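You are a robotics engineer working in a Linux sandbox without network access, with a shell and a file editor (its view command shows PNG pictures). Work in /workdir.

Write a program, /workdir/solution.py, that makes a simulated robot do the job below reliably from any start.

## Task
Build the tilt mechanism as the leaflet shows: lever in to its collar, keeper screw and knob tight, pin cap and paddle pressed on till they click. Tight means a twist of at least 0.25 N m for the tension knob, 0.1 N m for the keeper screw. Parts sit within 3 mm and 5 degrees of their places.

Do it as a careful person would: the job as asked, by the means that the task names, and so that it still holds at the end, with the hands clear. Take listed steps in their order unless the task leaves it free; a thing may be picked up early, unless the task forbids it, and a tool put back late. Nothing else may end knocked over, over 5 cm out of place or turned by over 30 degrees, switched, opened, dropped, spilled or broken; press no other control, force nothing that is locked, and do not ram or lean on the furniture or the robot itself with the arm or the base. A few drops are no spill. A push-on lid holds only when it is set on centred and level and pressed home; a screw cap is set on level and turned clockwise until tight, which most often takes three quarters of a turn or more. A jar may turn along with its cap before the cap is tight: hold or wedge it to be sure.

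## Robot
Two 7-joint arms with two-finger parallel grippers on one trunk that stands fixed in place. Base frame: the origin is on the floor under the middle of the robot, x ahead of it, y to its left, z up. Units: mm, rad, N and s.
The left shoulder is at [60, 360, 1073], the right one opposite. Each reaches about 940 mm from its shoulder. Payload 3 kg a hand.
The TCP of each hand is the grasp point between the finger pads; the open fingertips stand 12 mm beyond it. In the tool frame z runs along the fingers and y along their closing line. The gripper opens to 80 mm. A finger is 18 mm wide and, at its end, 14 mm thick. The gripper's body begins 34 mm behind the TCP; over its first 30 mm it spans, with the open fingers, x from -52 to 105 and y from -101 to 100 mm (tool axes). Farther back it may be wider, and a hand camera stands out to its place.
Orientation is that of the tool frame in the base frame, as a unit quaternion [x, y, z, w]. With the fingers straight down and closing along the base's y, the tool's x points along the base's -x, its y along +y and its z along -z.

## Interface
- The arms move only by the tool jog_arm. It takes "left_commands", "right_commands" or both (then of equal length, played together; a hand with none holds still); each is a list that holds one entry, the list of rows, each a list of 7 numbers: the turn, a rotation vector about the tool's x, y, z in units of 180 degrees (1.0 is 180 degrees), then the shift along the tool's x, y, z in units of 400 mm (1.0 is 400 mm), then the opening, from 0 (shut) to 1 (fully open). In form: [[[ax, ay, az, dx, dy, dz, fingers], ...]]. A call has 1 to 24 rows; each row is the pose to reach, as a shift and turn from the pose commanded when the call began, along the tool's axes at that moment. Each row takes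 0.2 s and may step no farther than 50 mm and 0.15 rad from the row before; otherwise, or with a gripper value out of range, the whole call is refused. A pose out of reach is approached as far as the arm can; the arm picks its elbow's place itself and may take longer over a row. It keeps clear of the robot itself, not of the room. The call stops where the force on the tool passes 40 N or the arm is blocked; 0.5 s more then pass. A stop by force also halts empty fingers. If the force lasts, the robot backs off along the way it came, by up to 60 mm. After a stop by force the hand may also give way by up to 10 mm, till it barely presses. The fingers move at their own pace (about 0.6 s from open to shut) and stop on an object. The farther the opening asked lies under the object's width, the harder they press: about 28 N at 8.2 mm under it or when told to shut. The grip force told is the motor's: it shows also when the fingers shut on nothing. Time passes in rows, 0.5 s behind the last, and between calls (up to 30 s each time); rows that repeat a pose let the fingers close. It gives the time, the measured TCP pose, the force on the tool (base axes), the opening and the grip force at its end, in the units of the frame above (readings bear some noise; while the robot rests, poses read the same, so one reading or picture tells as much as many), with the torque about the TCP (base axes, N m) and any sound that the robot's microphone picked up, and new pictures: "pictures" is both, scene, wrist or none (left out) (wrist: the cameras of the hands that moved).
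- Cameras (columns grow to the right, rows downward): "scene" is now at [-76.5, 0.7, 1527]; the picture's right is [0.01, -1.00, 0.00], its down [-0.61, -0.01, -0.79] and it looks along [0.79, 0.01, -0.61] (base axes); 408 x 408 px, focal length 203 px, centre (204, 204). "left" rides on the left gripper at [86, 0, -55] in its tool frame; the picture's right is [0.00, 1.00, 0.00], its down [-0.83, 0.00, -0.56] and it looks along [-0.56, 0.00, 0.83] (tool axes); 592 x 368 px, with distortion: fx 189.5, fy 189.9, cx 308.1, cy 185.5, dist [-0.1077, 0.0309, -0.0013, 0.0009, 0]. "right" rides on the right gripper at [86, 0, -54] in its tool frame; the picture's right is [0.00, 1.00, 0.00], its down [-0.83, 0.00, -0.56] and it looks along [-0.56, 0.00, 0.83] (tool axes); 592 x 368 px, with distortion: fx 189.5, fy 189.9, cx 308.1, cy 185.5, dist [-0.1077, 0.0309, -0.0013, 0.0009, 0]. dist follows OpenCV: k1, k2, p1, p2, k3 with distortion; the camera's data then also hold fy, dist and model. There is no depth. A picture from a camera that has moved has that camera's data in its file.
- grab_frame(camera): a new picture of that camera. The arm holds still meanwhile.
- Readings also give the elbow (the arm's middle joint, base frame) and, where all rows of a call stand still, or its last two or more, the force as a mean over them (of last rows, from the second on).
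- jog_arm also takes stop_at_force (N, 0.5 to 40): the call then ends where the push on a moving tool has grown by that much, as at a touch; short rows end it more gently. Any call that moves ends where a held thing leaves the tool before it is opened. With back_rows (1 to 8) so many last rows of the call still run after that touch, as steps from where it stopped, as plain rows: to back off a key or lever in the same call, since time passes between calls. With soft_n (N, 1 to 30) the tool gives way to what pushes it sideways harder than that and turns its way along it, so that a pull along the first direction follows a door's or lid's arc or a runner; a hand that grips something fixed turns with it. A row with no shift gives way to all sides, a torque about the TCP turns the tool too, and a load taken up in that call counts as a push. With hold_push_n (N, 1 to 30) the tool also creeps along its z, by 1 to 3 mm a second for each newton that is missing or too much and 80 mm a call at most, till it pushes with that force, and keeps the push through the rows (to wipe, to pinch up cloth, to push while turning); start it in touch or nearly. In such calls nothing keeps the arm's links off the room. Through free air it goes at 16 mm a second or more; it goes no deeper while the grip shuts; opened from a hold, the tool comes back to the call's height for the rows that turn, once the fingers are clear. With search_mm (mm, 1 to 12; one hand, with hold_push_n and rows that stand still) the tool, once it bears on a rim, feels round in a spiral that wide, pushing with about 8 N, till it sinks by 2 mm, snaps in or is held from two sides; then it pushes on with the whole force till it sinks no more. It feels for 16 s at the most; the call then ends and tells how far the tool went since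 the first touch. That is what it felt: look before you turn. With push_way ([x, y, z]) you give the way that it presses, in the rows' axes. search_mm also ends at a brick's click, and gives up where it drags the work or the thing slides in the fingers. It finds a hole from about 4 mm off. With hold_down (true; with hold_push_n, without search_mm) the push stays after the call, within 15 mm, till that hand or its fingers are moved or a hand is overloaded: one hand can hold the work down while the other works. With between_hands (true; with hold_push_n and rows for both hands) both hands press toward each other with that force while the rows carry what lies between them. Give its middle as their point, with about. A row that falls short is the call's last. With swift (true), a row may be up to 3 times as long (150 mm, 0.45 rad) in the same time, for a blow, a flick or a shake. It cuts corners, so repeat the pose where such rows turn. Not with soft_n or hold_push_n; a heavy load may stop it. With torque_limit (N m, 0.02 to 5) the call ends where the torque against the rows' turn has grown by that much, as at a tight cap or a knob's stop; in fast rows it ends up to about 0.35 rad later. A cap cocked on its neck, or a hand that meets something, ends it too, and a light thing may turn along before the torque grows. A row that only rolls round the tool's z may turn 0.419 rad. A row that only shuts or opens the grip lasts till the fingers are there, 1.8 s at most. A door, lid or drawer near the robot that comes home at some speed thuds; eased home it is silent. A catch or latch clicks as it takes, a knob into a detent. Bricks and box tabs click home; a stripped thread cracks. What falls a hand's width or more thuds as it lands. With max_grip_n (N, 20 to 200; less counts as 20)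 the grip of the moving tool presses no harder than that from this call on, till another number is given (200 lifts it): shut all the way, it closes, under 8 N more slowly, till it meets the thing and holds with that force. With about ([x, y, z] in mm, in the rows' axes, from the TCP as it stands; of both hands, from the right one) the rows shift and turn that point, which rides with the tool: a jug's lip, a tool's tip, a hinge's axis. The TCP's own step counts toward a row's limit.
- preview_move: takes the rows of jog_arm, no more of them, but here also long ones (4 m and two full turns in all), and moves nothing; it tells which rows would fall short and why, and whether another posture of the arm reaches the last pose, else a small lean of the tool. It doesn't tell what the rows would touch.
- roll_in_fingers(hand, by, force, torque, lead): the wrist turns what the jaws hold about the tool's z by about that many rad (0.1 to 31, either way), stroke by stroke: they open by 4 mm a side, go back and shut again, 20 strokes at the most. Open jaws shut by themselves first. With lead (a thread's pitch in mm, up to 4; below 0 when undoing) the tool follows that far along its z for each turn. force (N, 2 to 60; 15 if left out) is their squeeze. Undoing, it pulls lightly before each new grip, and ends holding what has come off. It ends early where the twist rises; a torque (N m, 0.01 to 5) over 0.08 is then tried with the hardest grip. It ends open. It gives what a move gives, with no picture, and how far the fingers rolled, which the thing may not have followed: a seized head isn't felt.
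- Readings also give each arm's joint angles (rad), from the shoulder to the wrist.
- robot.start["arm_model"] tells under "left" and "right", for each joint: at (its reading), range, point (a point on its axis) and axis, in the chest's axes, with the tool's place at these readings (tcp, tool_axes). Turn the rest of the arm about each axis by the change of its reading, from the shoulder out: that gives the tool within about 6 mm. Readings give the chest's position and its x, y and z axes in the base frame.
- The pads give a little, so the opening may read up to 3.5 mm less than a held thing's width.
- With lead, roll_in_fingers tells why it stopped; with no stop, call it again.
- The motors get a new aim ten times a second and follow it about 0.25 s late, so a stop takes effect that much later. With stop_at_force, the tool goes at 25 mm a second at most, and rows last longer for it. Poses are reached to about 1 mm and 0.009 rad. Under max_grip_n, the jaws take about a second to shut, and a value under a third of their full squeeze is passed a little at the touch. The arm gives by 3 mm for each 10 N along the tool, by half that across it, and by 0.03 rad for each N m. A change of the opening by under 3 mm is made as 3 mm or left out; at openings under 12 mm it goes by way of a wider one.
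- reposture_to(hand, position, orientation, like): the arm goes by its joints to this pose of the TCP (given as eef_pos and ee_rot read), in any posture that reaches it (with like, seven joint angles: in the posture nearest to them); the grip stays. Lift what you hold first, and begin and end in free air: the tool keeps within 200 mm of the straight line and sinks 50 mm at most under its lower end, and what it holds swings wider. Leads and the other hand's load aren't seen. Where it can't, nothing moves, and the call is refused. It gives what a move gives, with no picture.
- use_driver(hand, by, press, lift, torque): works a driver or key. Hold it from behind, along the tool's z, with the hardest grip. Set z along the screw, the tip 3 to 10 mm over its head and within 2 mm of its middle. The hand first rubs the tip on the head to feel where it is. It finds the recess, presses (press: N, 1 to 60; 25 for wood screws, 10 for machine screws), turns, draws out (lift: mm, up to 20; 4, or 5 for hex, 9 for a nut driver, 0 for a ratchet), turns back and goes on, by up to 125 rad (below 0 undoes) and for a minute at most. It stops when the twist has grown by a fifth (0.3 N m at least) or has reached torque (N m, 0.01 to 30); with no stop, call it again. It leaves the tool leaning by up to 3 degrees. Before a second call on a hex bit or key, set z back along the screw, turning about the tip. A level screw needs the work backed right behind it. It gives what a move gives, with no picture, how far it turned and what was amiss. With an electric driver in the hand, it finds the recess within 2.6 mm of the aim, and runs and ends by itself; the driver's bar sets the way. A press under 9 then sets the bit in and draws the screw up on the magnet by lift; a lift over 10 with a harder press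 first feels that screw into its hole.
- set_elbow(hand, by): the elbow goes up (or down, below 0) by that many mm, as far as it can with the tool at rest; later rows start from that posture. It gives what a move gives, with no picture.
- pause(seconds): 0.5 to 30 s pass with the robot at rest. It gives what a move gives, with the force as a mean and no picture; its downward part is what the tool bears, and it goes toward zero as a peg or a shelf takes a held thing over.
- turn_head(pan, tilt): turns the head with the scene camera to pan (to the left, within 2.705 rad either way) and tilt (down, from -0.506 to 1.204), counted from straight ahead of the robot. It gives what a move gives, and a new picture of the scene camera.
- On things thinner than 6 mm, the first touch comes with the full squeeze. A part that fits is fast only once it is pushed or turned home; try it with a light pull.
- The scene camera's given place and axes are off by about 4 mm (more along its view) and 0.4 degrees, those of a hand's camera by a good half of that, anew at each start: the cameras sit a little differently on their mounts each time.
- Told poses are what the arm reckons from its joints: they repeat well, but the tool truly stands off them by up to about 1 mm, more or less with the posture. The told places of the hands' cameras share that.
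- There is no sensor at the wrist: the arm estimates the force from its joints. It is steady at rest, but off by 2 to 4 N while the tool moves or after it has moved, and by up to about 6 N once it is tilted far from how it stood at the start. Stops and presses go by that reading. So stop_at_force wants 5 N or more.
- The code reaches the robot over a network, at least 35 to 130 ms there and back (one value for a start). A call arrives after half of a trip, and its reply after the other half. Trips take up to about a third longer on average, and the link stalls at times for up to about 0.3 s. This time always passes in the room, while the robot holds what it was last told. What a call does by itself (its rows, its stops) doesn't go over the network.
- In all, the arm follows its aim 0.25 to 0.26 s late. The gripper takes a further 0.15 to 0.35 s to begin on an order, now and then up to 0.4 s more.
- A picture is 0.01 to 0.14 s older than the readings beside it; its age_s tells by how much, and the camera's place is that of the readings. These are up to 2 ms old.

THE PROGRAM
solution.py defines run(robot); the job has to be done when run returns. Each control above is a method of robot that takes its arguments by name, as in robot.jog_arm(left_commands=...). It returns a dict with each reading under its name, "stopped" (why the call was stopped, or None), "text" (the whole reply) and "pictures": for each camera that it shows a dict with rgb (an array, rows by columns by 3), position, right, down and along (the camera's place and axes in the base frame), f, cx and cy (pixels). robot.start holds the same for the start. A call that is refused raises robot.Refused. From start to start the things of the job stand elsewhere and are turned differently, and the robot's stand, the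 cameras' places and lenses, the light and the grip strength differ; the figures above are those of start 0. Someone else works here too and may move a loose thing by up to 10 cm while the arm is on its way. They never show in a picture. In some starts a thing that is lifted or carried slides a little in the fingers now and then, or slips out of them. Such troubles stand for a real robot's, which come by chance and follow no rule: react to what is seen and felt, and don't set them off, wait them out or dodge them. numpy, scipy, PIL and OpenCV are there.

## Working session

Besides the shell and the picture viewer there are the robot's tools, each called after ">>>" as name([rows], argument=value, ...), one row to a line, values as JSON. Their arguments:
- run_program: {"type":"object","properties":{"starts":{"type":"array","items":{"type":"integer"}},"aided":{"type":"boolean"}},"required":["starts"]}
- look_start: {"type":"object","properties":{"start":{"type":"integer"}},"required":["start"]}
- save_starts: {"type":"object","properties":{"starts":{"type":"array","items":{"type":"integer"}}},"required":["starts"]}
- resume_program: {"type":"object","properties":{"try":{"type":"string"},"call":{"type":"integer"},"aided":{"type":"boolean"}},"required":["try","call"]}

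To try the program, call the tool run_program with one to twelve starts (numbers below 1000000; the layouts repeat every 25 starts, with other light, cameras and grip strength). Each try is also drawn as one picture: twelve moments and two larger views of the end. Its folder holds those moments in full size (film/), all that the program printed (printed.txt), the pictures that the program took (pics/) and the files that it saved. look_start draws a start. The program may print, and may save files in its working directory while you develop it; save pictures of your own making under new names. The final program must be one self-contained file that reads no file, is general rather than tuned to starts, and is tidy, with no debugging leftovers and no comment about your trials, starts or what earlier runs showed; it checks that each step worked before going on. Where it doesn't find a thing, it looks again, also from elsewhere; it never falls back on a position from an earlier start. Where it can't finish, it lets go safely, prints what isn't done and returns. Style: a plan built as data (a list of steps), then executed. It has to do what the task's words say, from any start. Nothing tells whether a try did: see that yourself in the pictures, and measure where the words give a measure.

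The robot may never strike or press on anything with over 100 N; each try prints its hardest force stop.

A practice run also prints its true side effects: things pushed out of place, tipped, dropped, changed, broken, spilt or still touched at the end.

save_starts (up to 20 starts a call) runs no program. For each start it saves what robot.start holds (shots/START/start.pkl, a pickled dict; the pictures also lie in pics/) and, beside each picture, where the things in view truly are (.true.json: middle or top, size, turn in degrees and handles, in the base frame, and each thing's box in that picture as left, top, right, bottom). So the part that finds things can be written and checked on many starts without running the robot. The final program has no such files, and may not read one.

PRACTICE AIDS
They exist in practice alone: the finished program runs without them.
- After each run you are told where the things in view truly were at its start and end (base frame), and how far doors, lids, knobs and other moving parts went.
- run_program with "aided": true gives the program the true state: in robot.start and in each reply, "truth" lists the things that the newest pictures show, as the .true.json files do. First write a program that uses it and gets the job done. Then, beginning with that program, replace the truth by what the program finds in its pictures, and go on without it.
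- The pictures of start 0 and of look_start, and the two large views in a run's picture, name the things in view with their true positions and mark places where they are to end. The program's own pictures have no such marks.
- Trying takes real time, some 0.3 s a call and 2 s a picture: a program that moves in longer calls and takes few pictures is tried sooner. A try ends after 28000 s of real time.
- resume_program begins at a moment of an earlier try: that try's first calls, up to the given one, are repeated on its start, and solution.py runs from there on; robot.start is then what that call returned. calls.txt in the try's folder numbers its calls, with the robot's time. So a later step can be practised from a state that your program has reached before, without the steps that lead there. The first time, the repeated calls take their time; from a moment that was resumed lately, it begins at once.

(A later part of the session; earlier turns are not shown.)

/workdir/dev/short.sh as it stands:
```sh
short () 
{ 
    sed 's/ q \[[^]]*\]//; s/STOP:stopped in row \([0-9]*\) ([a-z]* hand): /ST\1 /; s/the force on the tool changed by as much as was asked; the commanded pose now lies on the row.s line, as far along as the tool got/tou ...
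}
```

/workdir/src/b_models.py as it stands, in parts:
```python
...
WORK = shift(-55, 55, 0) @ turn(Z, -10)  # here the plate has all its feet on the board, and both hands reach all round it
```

>>> run_program(starts=[37,38,39,40,41,42,43,44,52,53,54,59], aided=true)

```text
start 37: the program ran to its end; ended at 1547 s after 622 calls; force stops 0; side effects: none; picture: runs/048_start37/film.png
truly, at the start (base frame, mm): mechanism plate middle [790.0, 90.0, 790.0], turned -90.0 degrees; rubber stop middle [642.0, 159.0, 756.0], turned -94.0 degrees; rocker housing middle [695.0, 250.0, 787.0], turned -90.0 degrees; pivot pin middle [626.0, 371.0, 763.0], turned -180.0 degrees; tension spring middle [863.0, 263.0, 769.0], turned -93.0 degrees; spring sleeve middle [569.0, 282.0, 764.0], turned 70.0 degrees; spring washer middle [755.0, 375.0, 758.0], turned -90.0 degrees; height lever middle [621.0, -140.0, 763.0], turned -180.0 degrees; lever keeper middle [686.0, -331.0, 769.0], turned -91.0 degrees; short gas lift middle [682.0, -190.0, 777.0], turned 0.0 degrees; pin cap middle [824.0, -334.0, 757.0], turned 60.0 degrees; tension knob middle [722.0, 468.0, 770.0], turned 31.0 degrees; keeper screw middle [581.0, -353.0, 744.0], turned -121.0 degrees; height paddle middle [763.0, -199.0, 757.0], turned 94.0 degrees; mechanism parts board middle [760.0, 50.0, 757.0], turned -90.0 degrees; cross screwdriver middle [835.0, -200.0, 764.0], turned -90.0 degrees
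truly, at the end (base frame, mm): mechanism plate middle [706.0, 105.0, 790.0], turned -100.0 degrees; rocker housing middle [720.0, 102.0, 808.0], turned -100.0 degrees; pivot pin middle [712.0, 105.0, 791.0], turned -10.0 degrees; tension spring middle [770.0, 94.0, 794.0], turned -134.0 degrees; spring sleeve middle [770.0, 94.0, 792.0], turned -90.0 degrees; spring washer middle [769.0, 94.0, 816.0], turned -115.0 degrees; height lever middle [649.0, 45.0, 799.0], turned 166.0 degrees; lever keeper middle [640.0, 70.0, 808.0], turned -101.0 degrees; short gas lift middle [686.0, 108.0, 921.0], turned -19.0 degrees; pin cap middle [704.0, 62.0, 791.0], turned -10.0 degrees; tension knob middle [770.0, 93.0, 840.0], turned -12.0 degrees; keeper screw middle [624.0, 73.0, 804.0], turned 150.0 degrees; height paddle middle [627.0, -80.0, 797.0], turned 15.0 degrees
18 The tilt mechanism is built.

start 38: the program ran to its end; ended at 1423 s after 586 calls; force stops 0; side effects: none; picture: runs/048_start38/film.png
truly, at the start (base frame, mm): mechanism plate middle [791.0, 23.0, 790.0], turned 5.0 degrees; rubber stop middle [814.0, 234.0, 756.0], turned 87.0 degrees; rocker housing middle [695.0, 200.0, 787.0], turned -90.0 degrees; pivot pin middle [625.0, 321.0, 763.0], turned -180.0 degrees; tension spring middle [868.0, 296.0, 769.0], turned -79.0 degrees; spring sleeve middle [663.0, 459.0, 765.0], turned 72.0 degrees; spring washer middle [755.0, 325.0, 758.0], turned -90.0 degrees; height lever middle [622.0, -190.0, 763.0], turned -180.0 degrees; lever keeper middle [811.0, -399.0, 769.0], turned 127.0 degrees; short gas lift middle [683.0, -240.0, 777.0], turned 0.0 degrees; pin cap middle [781.0, -349.0, 757.0], turned 105.0 degrees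; tension knob middle [813.0, 407.0, 770.0], turned 107.0 degrees; height paddle middle [764.0, -249.0, 757.0], turned 95.0 degrees; cross screwdriver middle [836.0, -249.0, 764.0], turned -90.0 degrees; mechanism parts board middle [761.0, 0.0, 757.0], turned -90.0 degrees
truly, at the end (base frame, mm): mechanism plate middle [705.0, 56.0, 790.0], turned -100.0 degrees; rocker housing middle [719.0, 54.0, 808.0], turned -100.0 degrees; pivot pin middle [711.0, 57.0, 791.0], turned 170.0 degrees; tension spring middle [769.0, 45.0, 794.0], turned -118.0 degrees; spring sleeve middle [769.0, 45.0, 792.0], turned -145.0 degrees; spring washer middle [768.0, 45.0, 816.0], turned -133.0 degrees; height lever middle [647.0, -4.0, 799.0], turned 166.0 degrees; lever keeper middle [639.0, 22.0, 808.0], turned -100.0 degrees; short gas lift middle [685.0, 60.0, 921.0], turned -6.0 degrees; pin cap middle [704.0, 14.0, 791.0], turned -10.0 degrees; tension knob middle [769.0, 45.0, 840.0], turned 32.0 degrees; keeper screw middle [623.0, 24.0, 804.0], turned -175.0 degrees; height paddle middle [625.0, -129.0, 797.0], turned 165.0 degrees
14   trouble: the screwdriver did not stay in the right hand
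17   trouble: the gas lift did not stay in the right hand
18 The tilt mechanism is built.

start 39: the program ran to its end; ended at 1882 s after 741 calls; force stops 0; side effects: none; picture: runs/048_start39/film.png
truly, at the start (base frame, mm): mechanism plate middle [790.0, 40.0, 790.0], turned -90.0 degrees; rubber stop middle [760.0, 224.0, 756.0], turned -109.0 degrees; rocker housing middle [638.0, 183.0, 787.0], turned 90.0 degrees; pivot pin middle [626.0, 321.0, 763.0], turned -180.0 degrees; tension spring middle [862.0, 287.0, 769.0], turned 7.0 degrees; spring sleeve middle [634.0, 462.0, 765.0], turned 56.0 degrees; spring washer middle [755.0, 325.0, 758.0], turned -90.0 degrees; height lever middle [621.0, -190.0, 763.0], turned -180.0 degrees; lever keeper middle [727.0, -377.0, 769.0], turned -127.0 degrees; short gas lift middle [682.0, -240.0, 777.0], turned 0.0 degrees; pin cap middle [784.0, -340.0, 757.0], turned 12.0 degrees; tension knob middle [711.0, 412.0, 770.0], turned 2.0 degrees; keeper screw middle [683.0, -435.0, 753.0], turned -55.0 degrees; height paddle middle [763.0, -249.0, 757.0], turned 93.0 degrees; mechanism parts board middle [760.0, 0.0, 757.0], turned -90.0 degrees; cross screwdriver middle [835.0, -250.0, 764.0], turned -90.0 degrees
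truly, at the end (base frame, mm): mechanism plate middle [705.0, 51.0, 790.0], turned -101.0 degrees; rocker housing middle [719.0, 49.0, 808.0], turned -101.0 degrees; pivot pin middle [711.0, 51.0, 791.0], turned -10.0 degrees; tension spring middle [768.0, 41.0, 794.0], turned -17.0 degrees; spring sleeve middle [769.0, 40.0, 792.0], turned -176.0 degrees; spring washer middle [768.0, 39.0, 816.0], turned -116.0 degrees; height lever middle [648.0, -8.0, 799.0], turned 166.0 degrees; lever keeper middle [639.0, 17.0, 808.0], turned -103.0 degrees; short gas lift middle [685.0, 56.0, 921.0], turned -26.0 degrees; pin cap middle [703.0, 8.0, 791.0], turned 170.0 degrees; tension knob middle [769.0, 39.0, 840.0], turned -57.0 degrees; keeper screw middle [623.0, 21.0, 804.0], turned 120.0 degrees; height paddle middle [625.0, -133.0, 797.0], turned 163.0 degrees
7   trouble: the left hand did not get through: stopped in row 3 (left hand): the held thing left the tool; the commanded pose is now the measured one
13   trouble: the right hand did not get through: out of reach
14   trouble: the keeper screw is not down and tight (the bit has found no recess)
14   trouble: the keeper screw is not down and tight (the twist has grown)
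14   trouble: the left hand did not get through: stopped in row 1 (left hand): the held thing left the tool; the commanded pose is now the measured one
18 The tilt mechanism is built.

start 40: the program ran to its end; ended at 1569 s after 615 calls; force stops 1, the hardest at 40 N; side effects: none; picture: runs/048_start40/film.png
truly, at the start (base frame, mm): mechanism plate middle [793.0, 48.0, 790.0], turned -91.0 degrees; rubber stop middle [813.0, 368.0, 756.0], turned 93.0 degrees; rocker housing middle [838.0, 200.0, 787.0], turned -80.0 degrees; pivot pin middle [633.0, 331.0, 763.0], turned 179.0 degrees; tension spring middle [869.0, 378.0, 769.0], turned -151.0 degrees; spring sleeve middle [659.0, 457.0, 767.0], turned -101.0 degrees; spring washer middle [762.0, 333.0, 758.0], turned -91.0 degrees; height lever middle [620.0, -180.0, 763.0], turned 179.0 degrees; lever keeper middle [756.0, -138.0, 769.0], turned 88.0 degrees; short gas lift middle [680.0, -231.0, 777.0], turned -1.0 degrees; pin cap middle [689.0, -382.0, 757.0], turned -110.0 degrees; tension knob middle [741.0, 410.0, 770.0], turned 55.0 degrees; keeper screw middle [563.0, -258.0, 744.0], turned 164.0 degrees; height paddle middle [761.0, -241.0, 757.0], turned 95.0 degrees; cross screwdriver middle [833.0, -243.0, 764.0], turned -91.0 degrees; mechanism parts board middle [762.0, 8.0, 757.0], turned -91.0 degrees
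truly, at the end (base frame, mm): mechanism plate middle [707.0, 60.0, 790.0], turned -102.0 degrees; rocker housing middle [722.0, 57.0, 808.0], turned -101.0 degrees; pivot pin middle [713.0, 60.0, 791.0], turned 169.0 degrees; tension spring middle [770.0, 47.0, 794.0], turned 109.0 degrees; spring sleeve middle [771.0, 47.0, 792.0], turned 67.0 degrees; spring washer middle [771.0, 47.0, 816.0], turned -56.0 degrees; height lever middle [648.0, 2.0, 799.0], turned 165.0 degrees; lever keeper middle [641.0, 27.0, 808.0], turned -102.0 degrees; short gas lift middle [687.0, 64.0, 921.0], turned -29.0 degrees; pin cap middle [705.0, 17.0, 791.0], turned -11.0 degrees; tension knob middle [771.0, 47.0, 840.0], turned -60.0 degrees; keeper screw middle [625.0, 30.0, 804.0], turned 134.0 degrees; height paddle middle [623.0, -123.0, 797.0], turned 20.0 degrees
14   trouble: the keeper screw is not down and tight (the bit has found no recess)
14   trouble: the keeper screw is not down and tight (the force on the tool passed its limit at 40 N (the readings are from after the stop); the commanded pose is now the measured one)
18 The tilt mechanism is built.

start 41: the program ran to its end; ended at 1388 s after 532 calls; force stops 0; side effects: none; picture: runs/048_start41/film.png
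truly, at the start (base frame, mm): mechanism plate middle [792.0, 48.0, 790.0], turned -91.0 degrees; rubber stop middle [796.0, 278.0, 756.0], turned -77.0 degrees; rocker housing middle [700.0, 210.0, 787.0], turned -91.0 degrees; pivot pin middle [633.0, 333.0, 763.0], turned 179.0 degrees; tension spring middle [863.0, 299.0, 769.0], turned 111.0 degrees; spring sleeve middle [724.0, 438.0, 767.0], turned 91.0 degrees; spring washer middle [763.0, 334.0, 758.0], turned -91.0 degrees; height lever middle [618.0, -178.0, 763.0], turned 179.0 degrees; lever keeper middle [766.0, -125.0, 769.0], turned 106.0 degrees; short gas lift middle [679.0, -229.0, 777.0], turned -1.0 degrees; pin cap middle [708.0, -91.0, 757.0], turned -70.0 degrees; tension knob middle [852.0, 410.0, 770.0], turned 117.0 degrees; keeper screw middle [572.0, -185.0, 744.0], turned 171.0 degrees; height paddle middle [759.0, -240.0, 757.0], turned 93.0 degrees; cross screwdriver middle [831.0, -242.0, 764.0], turned -91.0 degrees; mechanism parts board middle [761.0, 9.0, 757.0], turned -91.0 degrees
truly, at the end (base frame, mm): mechanism plate middle [708.0, 60.0, 790.0], turned -102.0 degrees; rocker housing middle [722.0, 57.0, 808.0], turned -102.0 degrees; pivot pin middle [714.0, 61.0, 791.0], turned -12.0 degrees; tension spring middle [772.0, 47.0, 794.0], turned 40.0 degrees; spring sleeve middle [772.0, 47.0, 792.0], turned -101.0 degrees; spring washer middle [771.0, 47.0, 816.0], turned -116.0 degrees; height lever middle [650.0, 1.0, 799.0], turned 165.0 degrees; lever keeper middle [641.0, 27.0, 808.0], turned -102.0 degrees; short gas lift middle [688.0, 64.0, 921.0], turned -28.0 degrees; pin cap middle [705.0, 18.0, 791.0], turned -12.0 degrees; tension knob middle [771.0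, 47.0, 840.0], turned 154.0 degrees; keeper screw middle [625.0, 30.0, 804.0], turned -120.0 degrees; height paddle middle [625.0, -123.0, 797.0], turned 37.0 degrees
18 The tilt mechanism is built.

start 42: the program ran to its end; ended at 1896 s after 808 calls; force stops 1, the hardest at 40 N; side effects: none; picture: runs/048_start42/film.png
truly, at the start (base frame, mm): mechanism plate middle [711.0, 31.0, 790.0], turned 81.0 degrees; rubber stop middle [680.0, 279.0, 756.0], turned -88.0 degrees; rocker housing middle [700.0, 190.0, 787.0], turned -91.0 degrees; pivot pin middle [633.0, 312.0, 763.0], turned 179.0 degrees; tension spring middle [820.0, 248.0, 769.0], turned 27.0 degrees; spring sleeve middle [601.0, 448.0, 764.0], turned -129.0 degrees; spring washer middle [762.0, 314.0, 758.0], turned -91.0 degrees; height lever middle [619.0, -198.0, 763.0], turned 179.0 degrees; lever keeper middle [658.0, -377.0, 769.0], turned -98.0 degrees; short gas lift middle [680.0, -249.0, 777.0], turned 0.0 degrees; pin cap middle [859.0, -126.0, 757.0], turned 99.0 degrees; tension knob middle [732.0, 397.0, 770.0], turned -53.0 degrees; keeper screw middle [575.0, -184.0, 748.0], turned 165.0 degrees; height paddle middle [761.0, -260.0, 757.0], turned 87.0 degrees; cross screwdriver middle [833.0, -262.0, 764.0], turned -91.0 degrees; mechanism parts board middle [762.0, -11.0, 757.0], turned -91.0 degrees
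truly, at the end (base frame, mm): mechanism plate middle [709.0, 46.0, 790.0], turned -101.0 degrees; rocker housing middle [723.0, 44.0, 808.0], turned -101.0 degrees; pivot pin middle [715.0, 47.0, 791.0], turned 169.0 degrees; tension spring middle [773.0, 34.0, 794.0], turned 1.0 degrees; spring sleeve middle [773.0, 33.0, 792.0], turned -16.0 degrees; spring washer middle [772.0, 33.0, 816.0], turned -49.0 degrees; height lever middle [651.0, -12.0, 799.0], turned -10.0 degrees; lever keeper middle [643.0, 13.0, 808.0], turned -101.0 degrees; short gas lift middle [690.0, 51.0, 921.0], turned -32.0 degrees; pin cap middle [707.0, 3.0, 791.0], turned -11.0 degrees; tension knob middle [773.0, 34.0, 840.0], turned -128.0 degrees; keeper screw middle [627.0, 16.0, 804.0], turned 21.0 degrees; height paddle middle [628.0, -137.0, 797.0], turned 52.0 degrees
9   trouble: the left hand did not get through: stopped in row 10 (left hand): the held thing left the tool; the commanded pose is now the measured one
12   trouble: the keeper does not go in
13   trouble: the screw does not go in
13   trouble: the screw did not stay in the right hand
13   trouble: the right hand did not get through: stopped in row 9 (right hand): the held thing left the tool; the commanded pose is now the measured one
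14   trouble: the keeper screw is not down and tight (the force on the tool passed its limit at 40 N (the readings are from after the stop); the commanded pose is now the measured one)
18 The tilt mechanism is built.

start 43: the program ran to its end; ended at 429 s after 213 calls; force stops 0; side effects: none; picture: runs/048_start43/film.png
truly, at the start (base frame, mm): mechanism plate middle [790.0, 40.0, 790.0], turned -90.0 degrees; rubber stop middle [798.0, 346.0, 756.0], turned -2.0 degrees; rocker housing middle [714.0, 198.0, 787.0], turned 91.0 degrees; pivot pin middle [626.0, 321.0, 763.0], turned -180.0 degrees; tension spring middle [699.0, 295.0, 769.0], turned 49.0 degrees; spring sleeve middle [570.0, 280.0, 764.0], turned -9.0 degrees; spring washer middle [755.0, 325.0, 758.0], turned -90.0 degrees; height lever middle [621.0, -190.0, 763.0], turned -180.0 degrees; lever keeper middle [811.0, -400.0, 769.0], turned 136.0 degrees; short gas lift middle [682.0, -240.0, 777.0], turned 0.0 degrees; pin cap middle [740.0, -113.0, 757.0], turned -9.0 degrees; tension knob middle [697.0, 467.0, 765.0], turned -50.0 degrees; height paddle middle [763.0, -249.0, 757.0], turned 94.0 degrees; cross screwdriver middle [835.0, -250.0, 764.0], turned -90.0 degrees; mechanism parts board middle [760.0, 0.0, 757.0], turned -90.0 degrees
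truly, at the end (base frame, mm): mechanism plate middle [705.0, 54.0, 790.0], turned -100.0 degrees; rocker housing middle [720.0, 52.0, 808.0], turned -101.0 degrees; pivot pin middle [711.0, 54.0, 791.0], turned -10.0 degrees; tension spring middle [699.0, 295.0, 769.0], turned 49.0 degrees; spring sleeve middle [570.0, 280.0, 764.0], turned -9.0 degrees; spring washer middle [755.0, 325.0, 758.0], turned -90.0 degrees; height lever middle [621.0, -190.0, 763.0], turned 180.0 degrees; lever keeper middle [811.0, -400.0, 769.0], turned 136.0 degrees; short gas lift middle [681.0, -240.0, 777.0], turned 0.0 degrees; pin cap middle [740.0, -113.0, 757.0], turned -9.0 degrees; tension knob middle [697.0, 467.0, 765.0], turned -50.0 degrees; height paddle middle [763.0, -249.0, 757.0], turned 88.0 degrees
6   trouble: the right hand did not get hold of the cap
6   trouble: the right hand did not get hold of the cap
6   trouble: the right hand did not get hold of the cap
6   trouble: the right hand did not get hold of the cap
6   trouble: the right hand did not get hold of the cap
18 Not done: press the pin cap on; set the spring over the stud; set the sleeve over the spring; lay the washer on the spring; screw the tension knob on tight; push the lever in to its collar; set the keeper over the lever; set the keeper screw in its hole; tighten the keeper screw; put the screwdriver back; press the paddle on; stand the gas lift in the socket; take the hands away

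start 44: the program ran to its end; ended at 1378 s after 541 calls; force stops 0; side effects: none; picture: runs/048_start44/film.png
truly, at the start (base frame, mm): mechanism plate middle [790.0, 140.0, 790.0], turned -90.0 degrees; rubber stop middle [664.0, 470.0, 756.0], turned -90.0 degrees; rocker housing middle [695.0, 300.0, 787.0], turned -90.0 degrees; pivot pin middle [626.0, 421.0, 763.0], turned -180.0 degrees; tension spring middle [841.0, 361.0, 769.0], turned -8.0 degrees; spring sleeve middle [701.0, 560.0, 765.0], turned 137.0 degrees; spring washer middle [755.0, 425.0, 758.0], turned -90.0 degrees; height lever middle [621.0, -90.0, 763.0], turned -180.0 degrees; lever keeper middle [779.0, -214.0, 769.0], turned 77.0 degrees; short gas lift middle [682.0, -140.0, 777.0], turned 0.0 degrees; pin cap middle [795.0, -282.0, 757.0], turned 83.0 degrees; tension knob middle [784.0, 514.0, 770.0], turned -113.0 degrees; height paddle middle [763.0, -149.0, 757.0], turned 94.0 degrees; cross screwdriver middle [835.0, -150.0, 764.0], turned -90.0 degrees; mechanism parts board middle [760.0, 100.0, 757.0], turned -90.0 degrees
truly, at the end (base frame, mm): mechanism plate middle [705.0, 154.0, 790.0], turned -100.0 degrees; rocker housing middle [719.0, 152.0, 808.0], turned -100.0 degrees; tension spring middle [769.0, 143.0, 794.0], turned -34.0 degrees; spring sleeve middle [770.0, 143.0, 792.0], turned -55.0 degrees; spring washer middle [768.0, 143.0, 816.0], turned -130.0 degrees; height lever middle [648.0, 95.0, 799.0], turned 166.0 degrees; lever keeper middle [639.0, 120.0, 808.0], turned -101.0 degrees; short gas lift middle [685.0, 158.0, 921.0], turned -4.0 degrees; pin cap middle [703.0, 111.0, 791.0], turned 170.0 degrees;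 tension knob middle [769.0, 143.0, 840.0], turned -163.0 degrees; keeper screw middle [623.0, 123.0, 804.0], turned 148.0 degrees; height paddle middle [626.0, -30.0, 797.0], turned 3.0 degrees
18 The tilt mechanism is built.

start 52: the program ran to its end; ended at 1418 s after 567 calls; force stops 0; side effects: none; picture: runs/048_start52/film.png
truly, at the start (base frame, mm): mechanism plate middle [798.0, 141.0, 790.0], turned -89.0 degrees; rubber stop middle [837.0, 315.0, 756.0], turned -48.0 degrees; rocker housing middle [701.0, 299.0, 787.0], turned -89.0 degrees; pivot pin middle [630.0, 419.0, 763.0], turned -179.0 degrees; tension spring middle [845.0, 413.0, 769.0], turned -106.0 degrees; spring sleeve middle [703.0, 543.0, 767.0], turned -46.0 degrees; spring washer middle [759.0, 425.0, 758.0], turned -89.0 degrees; height lever middle [632.0, -92.0, 763.0], turned -179.0 degrees; lever keeper middle [740.0, 9.0, 769.0], turned -149.0 degrees; short gas lift middle [694.0, -141.0, 777.0], turned 1.0 degrees; pin cap middle [732.0, -282.0, 757.0], turned 96.0 degrees; tension knob middle [788.0, 497.0, 770.0], turned -55.0 degrees; keeper screw middle [614.0, -334.0, 753.0], turned 26.0 degrees; height paddle middle [775.0, -149.0, 757.0], turned 95.0 degrees; cross screwdriver middle [847.0, -149.0, 764.0], turned -89.0 degrees; mechanism parts board middle [769.0, 100.0, 757.0], turned -89.0 degrees
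truly, at the end (base frame, mm): mechanism plate middle [712.0, 153.0, 790.0], turned -99.0 degrees; rocker housing middle [727.0, 152.0, 808.0], turned -99.0 degrees; tension spring middle [776.0, 143.0, 794.0], turned -130.0 degrees; spring sleeve middle [776.0, 142.0, 792.0], turned 125.0 degrees; spring washer middle [776.0, 144.0, 816.0], turned -159.0 degrees; height lever middle [656.0, 93.0, 799.0], turned 168.0 degrees; lever keeper middle [647.0, 119.0, 808.0], turned -99.0 degrees; short gas lift middle [693.0, -141.0, 777.0], turned 1.0 degrees; pin cap middle [711.0, 111.0, 791.0], turned -8.0 degrees; tension knob middle [776.0, 143.0, 840.0], turned -100.0 degrees; keeper screw middle [631.0, 121.0, 809.0], turned -20.0 degrees; height paddle middle [775.0, -149.0, 757.0], turned 103.0 degrees
14   trouble: the keeper screw is not down and tight (the bit has found no recess)
14   trouble: the keeper screw is not down and tight (the bit has left its recess)
14   trouble: the keeper screw is not down and tight (the bit has slid off the head)
14   trouble: the left hand did not get through: stopped in row 15 (left hand): the held thing left the tool; the commanded pose is now the measured one
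14   trouble: the left hand did not get hold of the screwdriver
18 Not done: tighten the keeper screw; put the screwdriver back; press the paddle on; stand the gas lift in the socket; take the hands away

start 53: the program ran to its end; ended at 1722 s after 697 calls; force stops 1, the hardest at 40 N; side effects: none; picture: runs/048_start53/film.png
truly, at the start (base frame, mm): mechanism plate middle [778.0, 61.0, 790.0], turned 86.0 degrees; rubber stop middle [829.0, 363.0, 756.0], turned 136.0 degrees; rocker housing middle [701.0, 205.0, 787.0], turned -91.0 degrees; pivot pin middle [634.0, 327.0, 763.0], turned 179.0 degrees; tension spring middle [823.0, 274.0, 769.0], turned -175.0 degrees; spring sleeve middle [854.0, 440.0, 767.0], turned 24.0 degrees; spring washer middle [763.0, 328.0, 758.0], turned -91.0 degrees; height lever middle [619.0, -184.0, 763.0], turned 179.0 degrees; lever keeper middle [721.0, -398.0, 769.0], turned -110.0 degrees; short gas lift middle [679.0, -235.0, 777.0], turned -1.0 degrees; pin cap middle [750.0, -346.0, 757.0], turned -91.0 degrees; tension knob middle [617.0, 430.0, 770.0], turned -41.0 degrees; keeper screw middle [552.0, -212.0, 744.0], turned -31.0 degrees; height paddle middle [760.0, -246.0, 757.0], turned 92.0 degrees; mechanism parts board middle [762.0, 3.0, 757.0], turned -91.0 degrees; cross screwdriver middle [832.0, -248.0, 764.0], turned -91.0 degrees
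truly, at the end (base frame, mm): mechanism plate middle [709.0, 59.0, 790.0], turned -101.0 degrees; rocker housing middle [724.0, 57.0, 808.0], turned -100.0 degrees; pivot pin middle [715.0, 60.0, 791.0], turned 169.0 degrees; tension spring middle [772.0, 47.0, 794.0], turned 159.0 degrees; spring sleeve middle [773.0, 47.0, 792.0], turned -87.0 degrees; spring washer middle [773.0, 47.0, 816.0], turned -116.0 degrees; height lever middle [651.0, 0.0, 799.0], turned 165.0 degrees; lever keeper middle [642.0, 25.0, 808.0], turned -101.0 degrees; short gas lift middle [689.0, 63.0, 921.0], turned -29.0 degrees; pin cap middle [707.0, 17.0, 791.0], turned -11.0 degrees; tension knob middle [773.0, 47.0, 840.0], turned -36.0 degrees; keeper screw middle [627.0, 28.0, 804.0], turned -42.0 degrees; height paddle middle [627.0, -125.0, 797.0], turned 4.0 degrees
3   trouble: the stop is no longer where it was
14   trouble: the keeper screw is not down and tight (the force on the tool passed its limit at 40 N (the readings are from after the stop); the commanded pose is now the measured one)
14   trouble: the keeper screw is not down and tight (the twist has grown)
18 The tilt mechanism is built.

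start 54: the program ran to its end; ended at 1517 s after 617 calls; force stops 0; side effects: none; picture: runs/048_start54/film.png
truly, at the start (base frame, mm): mechanism plate middle [797.0, 143.0, 790.0], turned -89.0 degrees; rubber stop middle [677.0, 261.0, 756.0], turned -46.0 degrees; rocker housing middle [711.0, 320.0, 787.0], turned -89.0 degrees; pivot pin middle [627.0, 421.0, 763.0], turned -179.0 degrees; tension spring middle [823.0, 278.0, 769.0], turned -116.0 degrees; spring sleeve middle [801.0, 515.0, 767.0], turned -76.0 degrees; spring washer middle [756.0, 427.0, 758.0], turned -89.0 degrees; height lever middle [632.0, -90.0, 763.0], turned -179.0 degrees; lever keeper middle [713.0, -304.0, 769.0], turned -89.0 degrees; short gas lift middle [695.0, -139.0, 777.0], turned 1.0 degrees; pin cap middle [815.0, -296.0, 757.0], turned 156.0 degrees; tension knob middle [601.0, 508.0, 770.0], turned -87.0 degrees; height paddle middle [776.0, -146.0, 757.0], turned 95.0 degrees; cross screwdriver middle [848.0, -146.0, 764.0], turned -89.0 degrees; mechanism parts board middle [768.0, 103.0, 757.0], turned -89.0 degrees
truly, at the end (base frame, mm): mechanism plate middle [712.0, 154.0, 790.0], turned -99.0 degrees; rocker housing middle [727.0, 152.0, 808.0], turned -99.0 degrees; tension spring middle [776.0, 145.0, 794.0], turned -46.0 degrees; spring sleeve middle [776.0, 144.0, 792.0], turned 65.0 degrees; spring washer middle [776.0, 145.0, 816.0], turned -114.0 degrees; height lever middle [657.0, 94.0, 799.0], turned -5.0 degrees; lever keeper middle [647.0, 119.0, 808.0], turned -101.0 degrees; short gas lift middle [692.0, 158.0, 921.0], turned -6.0 degrees; pin cap middle [712.0, 112.0, 791.0], turned -9.0 degrees; tension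 knob middle [776.0, 144.0, 840.0], turned -74.0 degrees; keeper screw middle [631.0, 122.0, 804.0], turned -34.0 degrees; height paddle middle [638.0, -32.0, 797.0], turned -1.0 degrees
10   trouble: the left hand did not get through: stopped in row 9 (left hand): the held thing left the tool; the commanded pose is now the measured one
13   trouble: the right hand did not get hold of the screw
18 The tilt mechanism is built.

start 59: the program ran to its end; ended at 1523 s after 625 calls; force stops 0; side effects: none; picture: runs/048_start59/film.png
truly, at the start (base frame, mm): mechanism plate middle [790.0, 90.0, 790.0], turned -90.0 degrees; rubber stop middle [687.0, 220.0, 756.0], turned -64.0 degrees; rocker housing middle [858.0, 242.0, 787.0], turned -96.0 degrees; pivot pin middle [626.0, 371.0, 763.0], turned -180.0 degrees; tension spring middle [810.0, 378.0, 769.0], turned 109.0 degrees; spring sleeve middle [576.0, 263.0, 765.0], turned -79.0 degrees; spring washer middle [755.0, 375.0, 758.0], turned -90.0 degrees; height lever middle [621.0, -140.0, 763.0], turned -180.0 degrees; lever keeper middle [687.0, -321.0, 769.0], turned 103.0 degrees; short gas lift middle [682.0, -190.0, 777.0], turned 0.0 degrees; pin cap middle [787.0, -136.0, 757.0], turned -179.0 degrees; tension knob middle [787.0, 462.0, 770.0], turned -113.0 degrees; keeper screw middle [616.0, -390.0, 753.0], turned -169.0 degrees; height paddle middle [763.0, -199.0, 757.0], turned 96.0 degrees; cross screwdriver middle [835.0, -200.0, 764.0], turned -90.0 degrees; mechanism parts board middle [760.0, 50.0, 757.0], turned -90.0 degrees
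truly, at the end (base frame, mm): mechanism plate middle [706.0, 105.0, 790.0], turned -100.0 degrees; rocker housing middle [720.0, 102.0, 808.0], turned -100.0 degrees; pivot pin middle [712.0, 106.0, 791.0], turned 170.0 degrees; tension spring middle [769.0, 93.0, 794.0], turned 54.0 degrees; spring sleeve middle [770.0, 93.0, 792.0], turned -160.0 degrees; spring washer middle [770.0, 92.0, 816.0], turned -171.0 degrees; height lever middle [648.0, 45.0, 799.0], turned -6.0 degrees; lever keeper middle [640.0, 71.0, 808.0], turned -101.0 degrees; short gas lift middle [686.0, 109.0, 921.0], turned -19.0 degrees; pin cap middle [704.0, 62.0, 791.0], turned -10.0 degrees; tension knob middle [770.0, 93.0, 840.0], turned -177.0 degrees; keeper screw middle [624.0, 73.0, 804.0], turned 148.0 degrees; height paddle middle [626.0, -80.0, 797.0], turned 97.0 degrees
11   trouble: the right hand did not get through: stopped in row 4 (right hand): the held thing left the tool; the commanded pose is now the measured one
12   trouble: the keeper does not go in
18 The tilt mechanism is built.
```

```bash
cd /workdir
rm -rf tmp/src_048; cp -r src tmp/src_048; . dev/short.sh; for s in 37 38 41 44 54 59 39 40 42 52 53; do echo "== $s"; grep -E " use_| TIP " runs/048_start$s/log.txt | head -5 | sed 's/{hand: left, by: 60, press: 10, lift: 4, torque: 0.3}//; s/ q \[[^]]*\]//; s/drive_screw.*//' | cut -c1-330; done
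```

```text
== 37
 512 1175.6   TIP [-3.5, 2.8, 181.1] op 28.8
 519 1254.5 l use_  p [623.7, 73.2, 1000.8] z [0.01, -0.0, -1.0] F [-0.4, 2.0, -1.5] op 28.8  ['turned: 2.112'] 
 520 1305.5 l use_  p [622.1, 75.3, 997.6] z [0.0, 0.01, -1.0] F [-0.9, 1.0, -3.1] op 28.8  ['turned: 19.042'] 
 521 1341.9 l use_  p [622.8, 73.8, 989.9] z [-0.02, -0.02, -1.0] F [-0.9, 2.0, 1.0] op 28.8 STOP:the twist has grown ['turned: 12.689', 'stopped: the twist has grown'] 
== 38
 458 1053.0   TIP [1.0, 1.8, 178.0] op 29.2
 465 1123.0 l use_  p [619.3, 27.0, 995.5] z [-0.01, 0.03, -1.0] F [-0.1, 1.0, 0.3] op 28.8  ['turned: 17.436'] 
 466 1177.8 l use_  p [620.1, 25.3, 992.6] z [-0.03, 0.04, -1.0] F [-0.8, 0.5, 2.3] op 28.8  ['turned: 19.042'] 
 467 1187.2 l use_  p [620.8, 23.2, 986.9] z [-0.05, 0.0, -1.0] F [-0.5, 1.1, 2.2] op 28.8 STOP:the twist has grown ['turned: 2.129', 'stopped: the twist has grown'] 
== 41
 426 1034.0   TIP [2.8, 0.5, 180.2] op 29.0
 433 1100.9 l use_  p [623.3, 31.0, 998.5] z [-0.02, 0.01, -1.0] F [-0.4, -1.2, -2.2] op 29.0  ['turned: 13.579'] 
 434 1154.7 l use_  p [624.3, 31.8, 995.9] z [-0.06, 0.01, -1.0] F [-0.2, -1.9, -3.4] op 29.0  ['turned: 15.935'] 
 435 1186.3 l use_  p [624.4, 31.0, 989.5] z [-0.05, -0.04, -1.0] F [0.6, -0.7, -0.1] op 29.0 STOP:the twist has grown ['turned: 8.517', 'stopped: the twist has grown'] 
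== 44
 430 1005.9   TIP [-1.8, 3.0, 181.5] op 28.9
 437 1069.1 l use_  p [620.8, 124.4, 999.9] z [0.0, 0.01, -1.0] F [-2.2, -0.7, -1.7] op 28.8  ['turned: 6.353'] 
 438 1122.8 l use_  p [621.4, 124.8, 997.8] z [-0.04, 0.01, -1.0] F [-0.9, 0.1, -1.2] op 28.8  ['turned: 15.952'] 
 439 1174.0 l use_  p [623.3, 123.7, 990.0] z [0.05, -0.05, -1.0] F [-1.2, 1.2, -0.4] op 28.8 STOP:the twist has grown ['turned: 13.282', 'stopped: the twist has grown'] 
== 54
 509 1140.5   TIP [-0.5, 2.0, 180.5] op 28.8
 516 1201.5 l use_  p [629.4, 123.1, 999.1] z [-0.0, 0.01, -1.0] F [-1.2, -1.2, 0.0] op 28.8  ['turned: 6.336'] 
 517 1259.4 l use_  p [629.7, 125.1, 997.1] z [-0.01, 0.02, -1.0] F [-1.3, -0.8, -0.5] op 28.8  ['turned: 13.352'] 
 518 1309.1 l use_  p [629.6, 122.2, 995.0] z [-0.02, 0.04, -1.0] F [-0.2, -1.2, -1.0] op 28.8  ['turned: 13.02'] 
 519 1320.5 l use_  p [630.5, 122.8, 989.9] z [-0.03, 0.03, -1.0] F [-1.1, -0.9, 0.1] op 28.8 STOP:the twist has grown ['turned: 2.932', 'stopped: the twist has grown'] 
== 59
 518 1186.6   TIP [0.8, 1.5, 180.4] op 28.8
 525 1254.6 l use_  p [622.2, 73.4, 998.1] z [0.0, 0.01, -1.0] F [-0.7, -1.2, -1.4] op 28.8  ['turned: 8.447'] 
 526 1304.6 l use_  p [622.1, 76.0, 996.0] z [-0.01, 0.01, -1.0] F [-0.6, -0.9, -0.6] op 28.8  ['turned: 19.042'] 
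 527 1328.3 l use_  p [622.7, 74.6, 989.3] z [-0.02, -0.02, -1.0] F [-0.2, -0.3, -0.7] op 28.8 STOP:the twist has grown ['turned: 7.941', 'stopped: the twist has grown'] 
== 39
 507 1168.8   TIP [-0.5, 1.0, 179.4] op 29.2
 514 1230.9 l use_  p [623.1, 21.4, 998.8] z [0.0, -0.01, -1.0] F [-1.1, -0.3, 5.1] op 29.0 STOP:the bit has found no recess ['turned: 0.0', 'stopped: the bit has found no recess'] 
 528 1258.5   TIP [0.8, 1.2, 183.8] op 29.0
 535 1316.1 l use_  p [622.1, 22.7, 1001.5] z [-0.01, 0.01, -1.0] F [0.4, -1.8, 0.1] op 29.0  ['turned: 8.43'] 
 536 1389.2 l use_  p [623.2, 21.3, 1004.2] z [-0.01, 0.02, -1.0] F [0.1, -0.3, -3.4] op 28.5  ['turned: 5.288'] 
== 40
 444 1032.8   TIP [2.2, 1.5, 180.7] op 28.8
 451 1097.0 l use_  p [623.6, 32.0, 998.7] z [0.02, -0.01, -1.0] F [0.3, 0.5, 6.5] op 28.8 STOP:the bit has found no recess ['turned: 0.0', 'stopped: the bit has found no recess'] 
 465 1125.5   TIP [8.8, 0.5, 180.7] op 28.8
 472 1136.1   TIP [5.8, 0.8, 180.8] op 28.8
 479 1203.8 l use_  p [623.7, 32.8, 999.6] z [-0.02, 0.02, -1.0] F [0.2, 0.1, -0.8] op 28.8  ['turned: 1.92'] 
== 42
 674 1483.9   TIP [1.2, 1.2, 179.9] op 29.0
 681 1552.4 l use_  p [624.8, 17.4, 997.4] z [-0.01, 0.02, -1.0] F [0.9, -0.5, -2.3] op 29.0  ['turned: 17.436'] 
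 682 1597.0 l use_  p [625.2, 16.1, 990.6] z [0.04, -0.03, -1.0] F [0.8, 1.2, 1.0] op 29.0 STOP:the force on the tool passed its limit at 40 N (the readings are from after the stop); the commanded pose is now the measured one ['stops so far: 1, the hardest at 40 N', 'stopped: the force on the tool passed its limit at 40 N (the r
 697 1627.7   TIP [6.5, 1.0, 179.8] op 29.0
 704 1689.7 l use_  p [625.6, 15.1, 989.4] z [0.01, -0.03, -1.0] F [-1.6, -0.5, 2.2] op 29.0 STOP:the twist has grown ['stops so far: 1, the hardest at 40 N', 'turned: 3.787', 'stopped: the twist has grown'] 
== 52
 405  929.2   TIP [-4.8, 2.5, 184.3] op 28.8
 412  990.0 l use_  p [629.6, 120.9, 1003.4] z [-0.01, -0.01, -1.0] F [-2.2, -0.2, 5.4] op 28.4 STOP:the bit has found no recess ['turned: 0.0', 'stopped: the bit has found no recess'] 
 426 1018.7   TIP [1.2, 1.0, 185.9] op 28.4
 433 1076.9 l use_  p [632.4, 116.5, 1000.7] z [0.02, -0.01, -1.0] F [-1.6, -0.7, -1.3] op 28.4  ['turned: 7.732'] 
 434 1104.6 l use_  p [630.3, 117.0, 993.4] z [-0.0, 0.02, -1.0] F [-1.8, -0.8, 0.3] op 28.8 STOP:the bit has left its recess ['turned: 7.487', 'stopped: the bit has left its recess'] 
== 53
 472 1092.3   TIP [3.0, 0.5, 183.5] op 28.8
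 479 1171.7 l use_  p [624.3, 28.9, 1004.6] z [-0.0, 0.03, -1.0] F [0.2, -1.1, -0.7] op 28.5  ['turned: 12.863'] 
 480 1206.6 l use_  p [624.1, 28.7, 997.6] z [-0.02, -0.03, -1.0] F [-0.2, 0.7, 1.3] op 28.5 STOP:the force on the tool passed its limit at 40 N (the readings are from after the stop); the commanded pose is now the measured one ['stops so far: 1, the hardest at 40 N', 'stopped: the force on the tool passed its limit at 40 N (the
 494 1236.4   TIP [5.8, 0.5, 188.1] op 28.5
 501 1296.5 l use_  p [624.1, 30.8, 1008.0] z [-0.02, 0.04, -1.0] F [-1.1, -0.1, -0.1] op 28.5  ['stops so far: 1, the hardest at 40 N', 'turned: 10.542'] 
```

```bash
cd /workdir; . dev/short.sh; f(){ awk -v a=$2 -v b=$3 '$1>=a && $1<=b' runs/048_start$1/log.txt | grep -v "LOOK\|FIT\|PRINT\|====" | sed 's/{hand: left, by: 60, press: 10, lift: 4, torque: 0.3}//; s/the force on the tool passed[^;]*; the commanded pose is now the measured one/40N/g; s/drive_screw>//' | short 175; }; echo 53; f 53 474 482; f 53 501 506; echo 39; f 39 535 541; echo 40; f 40 479 484; echo 42;  f 42 682 684; sed -n '/^def find_tip/,$p' src/c_camera2.py
```

```text
53
 474 1097.3 l {left: 1} p [628.5, 26.4, 1026.3] z [0.0, 0.0, -1.0] F [-0.5, -1.4, 0.7] op 28.8   drive_screw
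 476 1099.0 l {left: 5, saf: 6} p [627.8, 26.4, 1012.2] z [0.0, 0.0, -1.0] F [-0.6, -1.3, 0.1] op 28.8   feel
 478 1100.3 l {left: 3, saf: 6} p [627.7, 26.1, 1005.8] z [0.0, 0.0, -1.0] F [0.0, -1.0, 0.2] op 28.8   feel
 479 1171.7 l use_  p [624.3, 28.9, 1004.6] z [-0.0, 0.03, -1.0] F [0.2, -1.1, -0.7] op 28.5  ['turned: 12.863'] work
 480 1206.6 l use_  p [624.1, 28.7, 997.6] z [-0.02, -0.03, -1.0] F [-0.2, 0.7, 1.3] op 28.5 STOP:40N ['stops so far: 1, the hardest at 40 N', 'stopped: 40N', 'turned: 10.734'
 481 1208.2 l {left: 10, saf: 5} p [624.1, 28.7, 997.6] z [-0.02, -0.03, -1.0] F [-0.1, 0.7, 0.8] op 28.5 ST5 touch  feel
 482 1210.8 l {left: 10} p [624.2, 28.7, 1027.4] z [-0.02, -0.03, -1.0] F [-0.3, -1.2, -0.7] op 28.5   drive_screw
 482 1210.8 TROUBLE the keeper screw is not down and tight (40N) drive_screw
 501 1296.5 l use_  p [624.1, 30.8, 1008.0] z [-0.02, 0.04, -1.0] F [-1.1, -0.1, -0.1] op 28.5  ['stops so far: 1, the hardest at 40 N', 'turned: 10.542'] work
 502 1313.0 l use_  p [626.3, 28.6, 1002.9] z [-0.04, 0.03, -1.0] F [-0.9, 0.1, 2.0] op 19.5 STOP:the twist has grown ['stops so far: 1, the hardest at 40 N', 'turned: 2.635',
 503 1314.5 l {left: 10, saf: 5} p [626.2, 28.3, 1002.9] z [-0.04, 0.03, -1.0] F [-0.4, -0.1, 1.4] op 19.5 ST5 touch  feel
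 504 1317.9 l {left: 10} p [626.2, 28.9, 1032.6] z [-0.04, 0.03, -1.0] F [-1.0, -0.7, 1.1] op 19.5   drive_screw
 504 1317.9 TROUBLE the keeper screw is not down and tight (the twist has grown) drive_screw
 505 1319.7 l {left: 6} p [626.1, 28.4, 1032.3] z [-0.04, 0.03, -1.0] F [-0.8, -0.9, 0.7] op 19.5   resume>recover>pinches
 506 1324.7 l {left: 18, saf: np.float64(11.974987179402888)} p [658.7, 113.0, 1038.0] z [-0.02, 0.02, -1.0] F [-0.9, -1.2, 1.3] op 19.5   resume>recover>lay_driver>travel>fol
39
 535 1316.1 l use_  p [622.1, 22.7, 1001.5] z [-0.01, 0.01, -1.0] F [0.4, -1.8, 0.1] op 29.0  ['turned: 8.43'] work
 536 1389.2 l use_  p [623.2, 21.3, 1004.2] z [-0.01, 0.02, -1.0] F [0.1, -0.3, -3.4] op 28.5  ['turned: 5.288'] work
 537 1440.8 l use_  p [622.1, 21.6, 1008.6] z [-0.03, 0.02, -1.0] F [0.1, -0.8, -1.7] op 19.6  ['turned: 12.025'] work
 538 1461.7 l use_  p [622.9, 19.5, 1001.8] z [-0.03, -0.03, -1.0] F [-1.5, 0.2, 0.1] op 19.6 STOP:the twist has grown ['turned: 4.922', 'stopped: the twist has grown'] work
 539 1463.2 l {left: 10, saf: 5} p [623.1, 19.7, 1001.8] z [-0.03, -0.03, -1.0] F [-0.1, 1.2, 0.4] op 19.6 ST4 touch  feel
 540 1465.7 l {left: 10} p [623.3, 20.1, 1031.9] z [-0.03, -0.03, -1.0] F [-1.4, 1.0, -1.5] op 19.6   drive_screw
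 540 1465.7 TROUBLE the keeper screw is not down and tight (the twist has grown) drive_screw
 541 1467.5 l {left: 6} p [623.3, 20.1, 1032.1] z [-0.03, -0.03, -1.0] F [-2.1, 1.0, -1.1] op 19.6   resume>recover>pinches
40
 479 1203.8 l use_  p [623.7, 32.8, 999.6] z [-0.02, 0.02, -1.0] F [0.2, 0.1, -0.8] op 28.8  ['turned: 1.92'] work
 480 1255.0 l use_  p [624.2, 33.4, 996.6] z [-0.04, 0.02, -1.0] F [0.1, -1.5, -0.1] op 28.8  ['turned: 19.024'] work
 481 1289.6 l use_  p [625.4, 31.0, 989.9] z [0.06, -0.03, -1.0] F [0.2, -0.2, 2.3] op 28.8 STOP:40N ['stops so far: 1, the hardest at 40 N', 'stopped: 40N', 'turned: 7.941'] 
 482 1291.1 l {left: 10, saf: 5} p [625.4, 31.1, 989.9] z [0.06, -0.03, -1.0] F [0.0, -0.1, 1.9] op 28.8 ST4 touch  feel
 483 1293.7 l {left: 10} p [626.2, 31.3, 1019.4] z [0.06, -0.03, -1.0] F [-0.5, 0.0, -1.1] op 28.8   drive_screw
 483 1293.7 TROUBLE the keeper screw is not down and tight (40N) drive_screw
 484 1295.5 l {left: 6} p [626.2, 31.2, 1019.5] z [0.06, -0.03, -1.0] F [-0.4, -0.1, -0.8] op 28.8   resume>recover>pinches
42
 682 1597.0 l use_  p [625.2, 16.1, 990.6] z [0.04, -0.03, -1.0] F [0.8, 1.2, 1.0] op 29.0 STOP:40N ['stops so far: 1, the hardest at 40 N', 'stopped: 40N', 'turned: 12.706'] 
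 683 1598.5 l {left: 10, saf: 5} p [625.3, 16.1, 990.6] z [0.04, -0.03, -1.0] F [0.3, 1.1, 0.3] op 29.0 ST4 touch  feel
 684 1601.0 l {left: 10} p [625.6, 15.8, 1020.4] z [0.04, -0.03, -1.0] F [-1.6, 1.1, -2.2] op 29.0   drive_screw
 684 1601.0 TROUBLE the keeper screw is not down and tight (40N) drive_screw
def find_tip(shot, length):
    """The tip of the held screwdriver in the tool's frame, or None: the dark spot in which its shiny shaft ends."""
    tone = shot.smooth.mean(2)
    dark = cv2.GaussianBlur(np.log((cv2.medianBlur(np.uint8(tone), 15) + np.float32(15.5)) / (tone + 15)), (0, 0), 0.6)
    tips = np.array(list(itertools.product(np.arange(-25, 25, 0.25), np.arange(-15, 15, 0.25), [length])))
    at = lambda share, side=0: shot.sample(dark, shot.project(apply(shot.tool, tips * share + side * Y)), cv2.INTER_CUBIC)
    shaft = np.mean([np.minimum(at(share), 0.08) for share in np.arange(0.7, 0.96, 0.03)], 0)
    merit = at(0.99) + shaft - np.maximum(at(1.06), 0) - (at(0.99, 4.5) + at(0.99, -4.5)) / 2
    return tips[merit.argmax()] if merit.max() > 0.17 else None


def find_board(shots):
    xy = cells((450, -750), (1070, 850))
    ground = np.dstack([xy, np.full(xy.shape[:2], BOARD)])
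    wood = Evidence(shots).agreement("wood", ground)
    best = cv2.blur(wood, (int(900 / CELL), int(350 / CELL)), borderType=cv2.BORDER_CONSTANT).argmax()
    pose = shift(ground.reshape(-1, 3)[best])
    return fit(SHAPES["board"], pose, shots, (8, 8, 0, 0, 0, 2), (8, 6, 4, 3, 2, 1.5), axes=pose)
```

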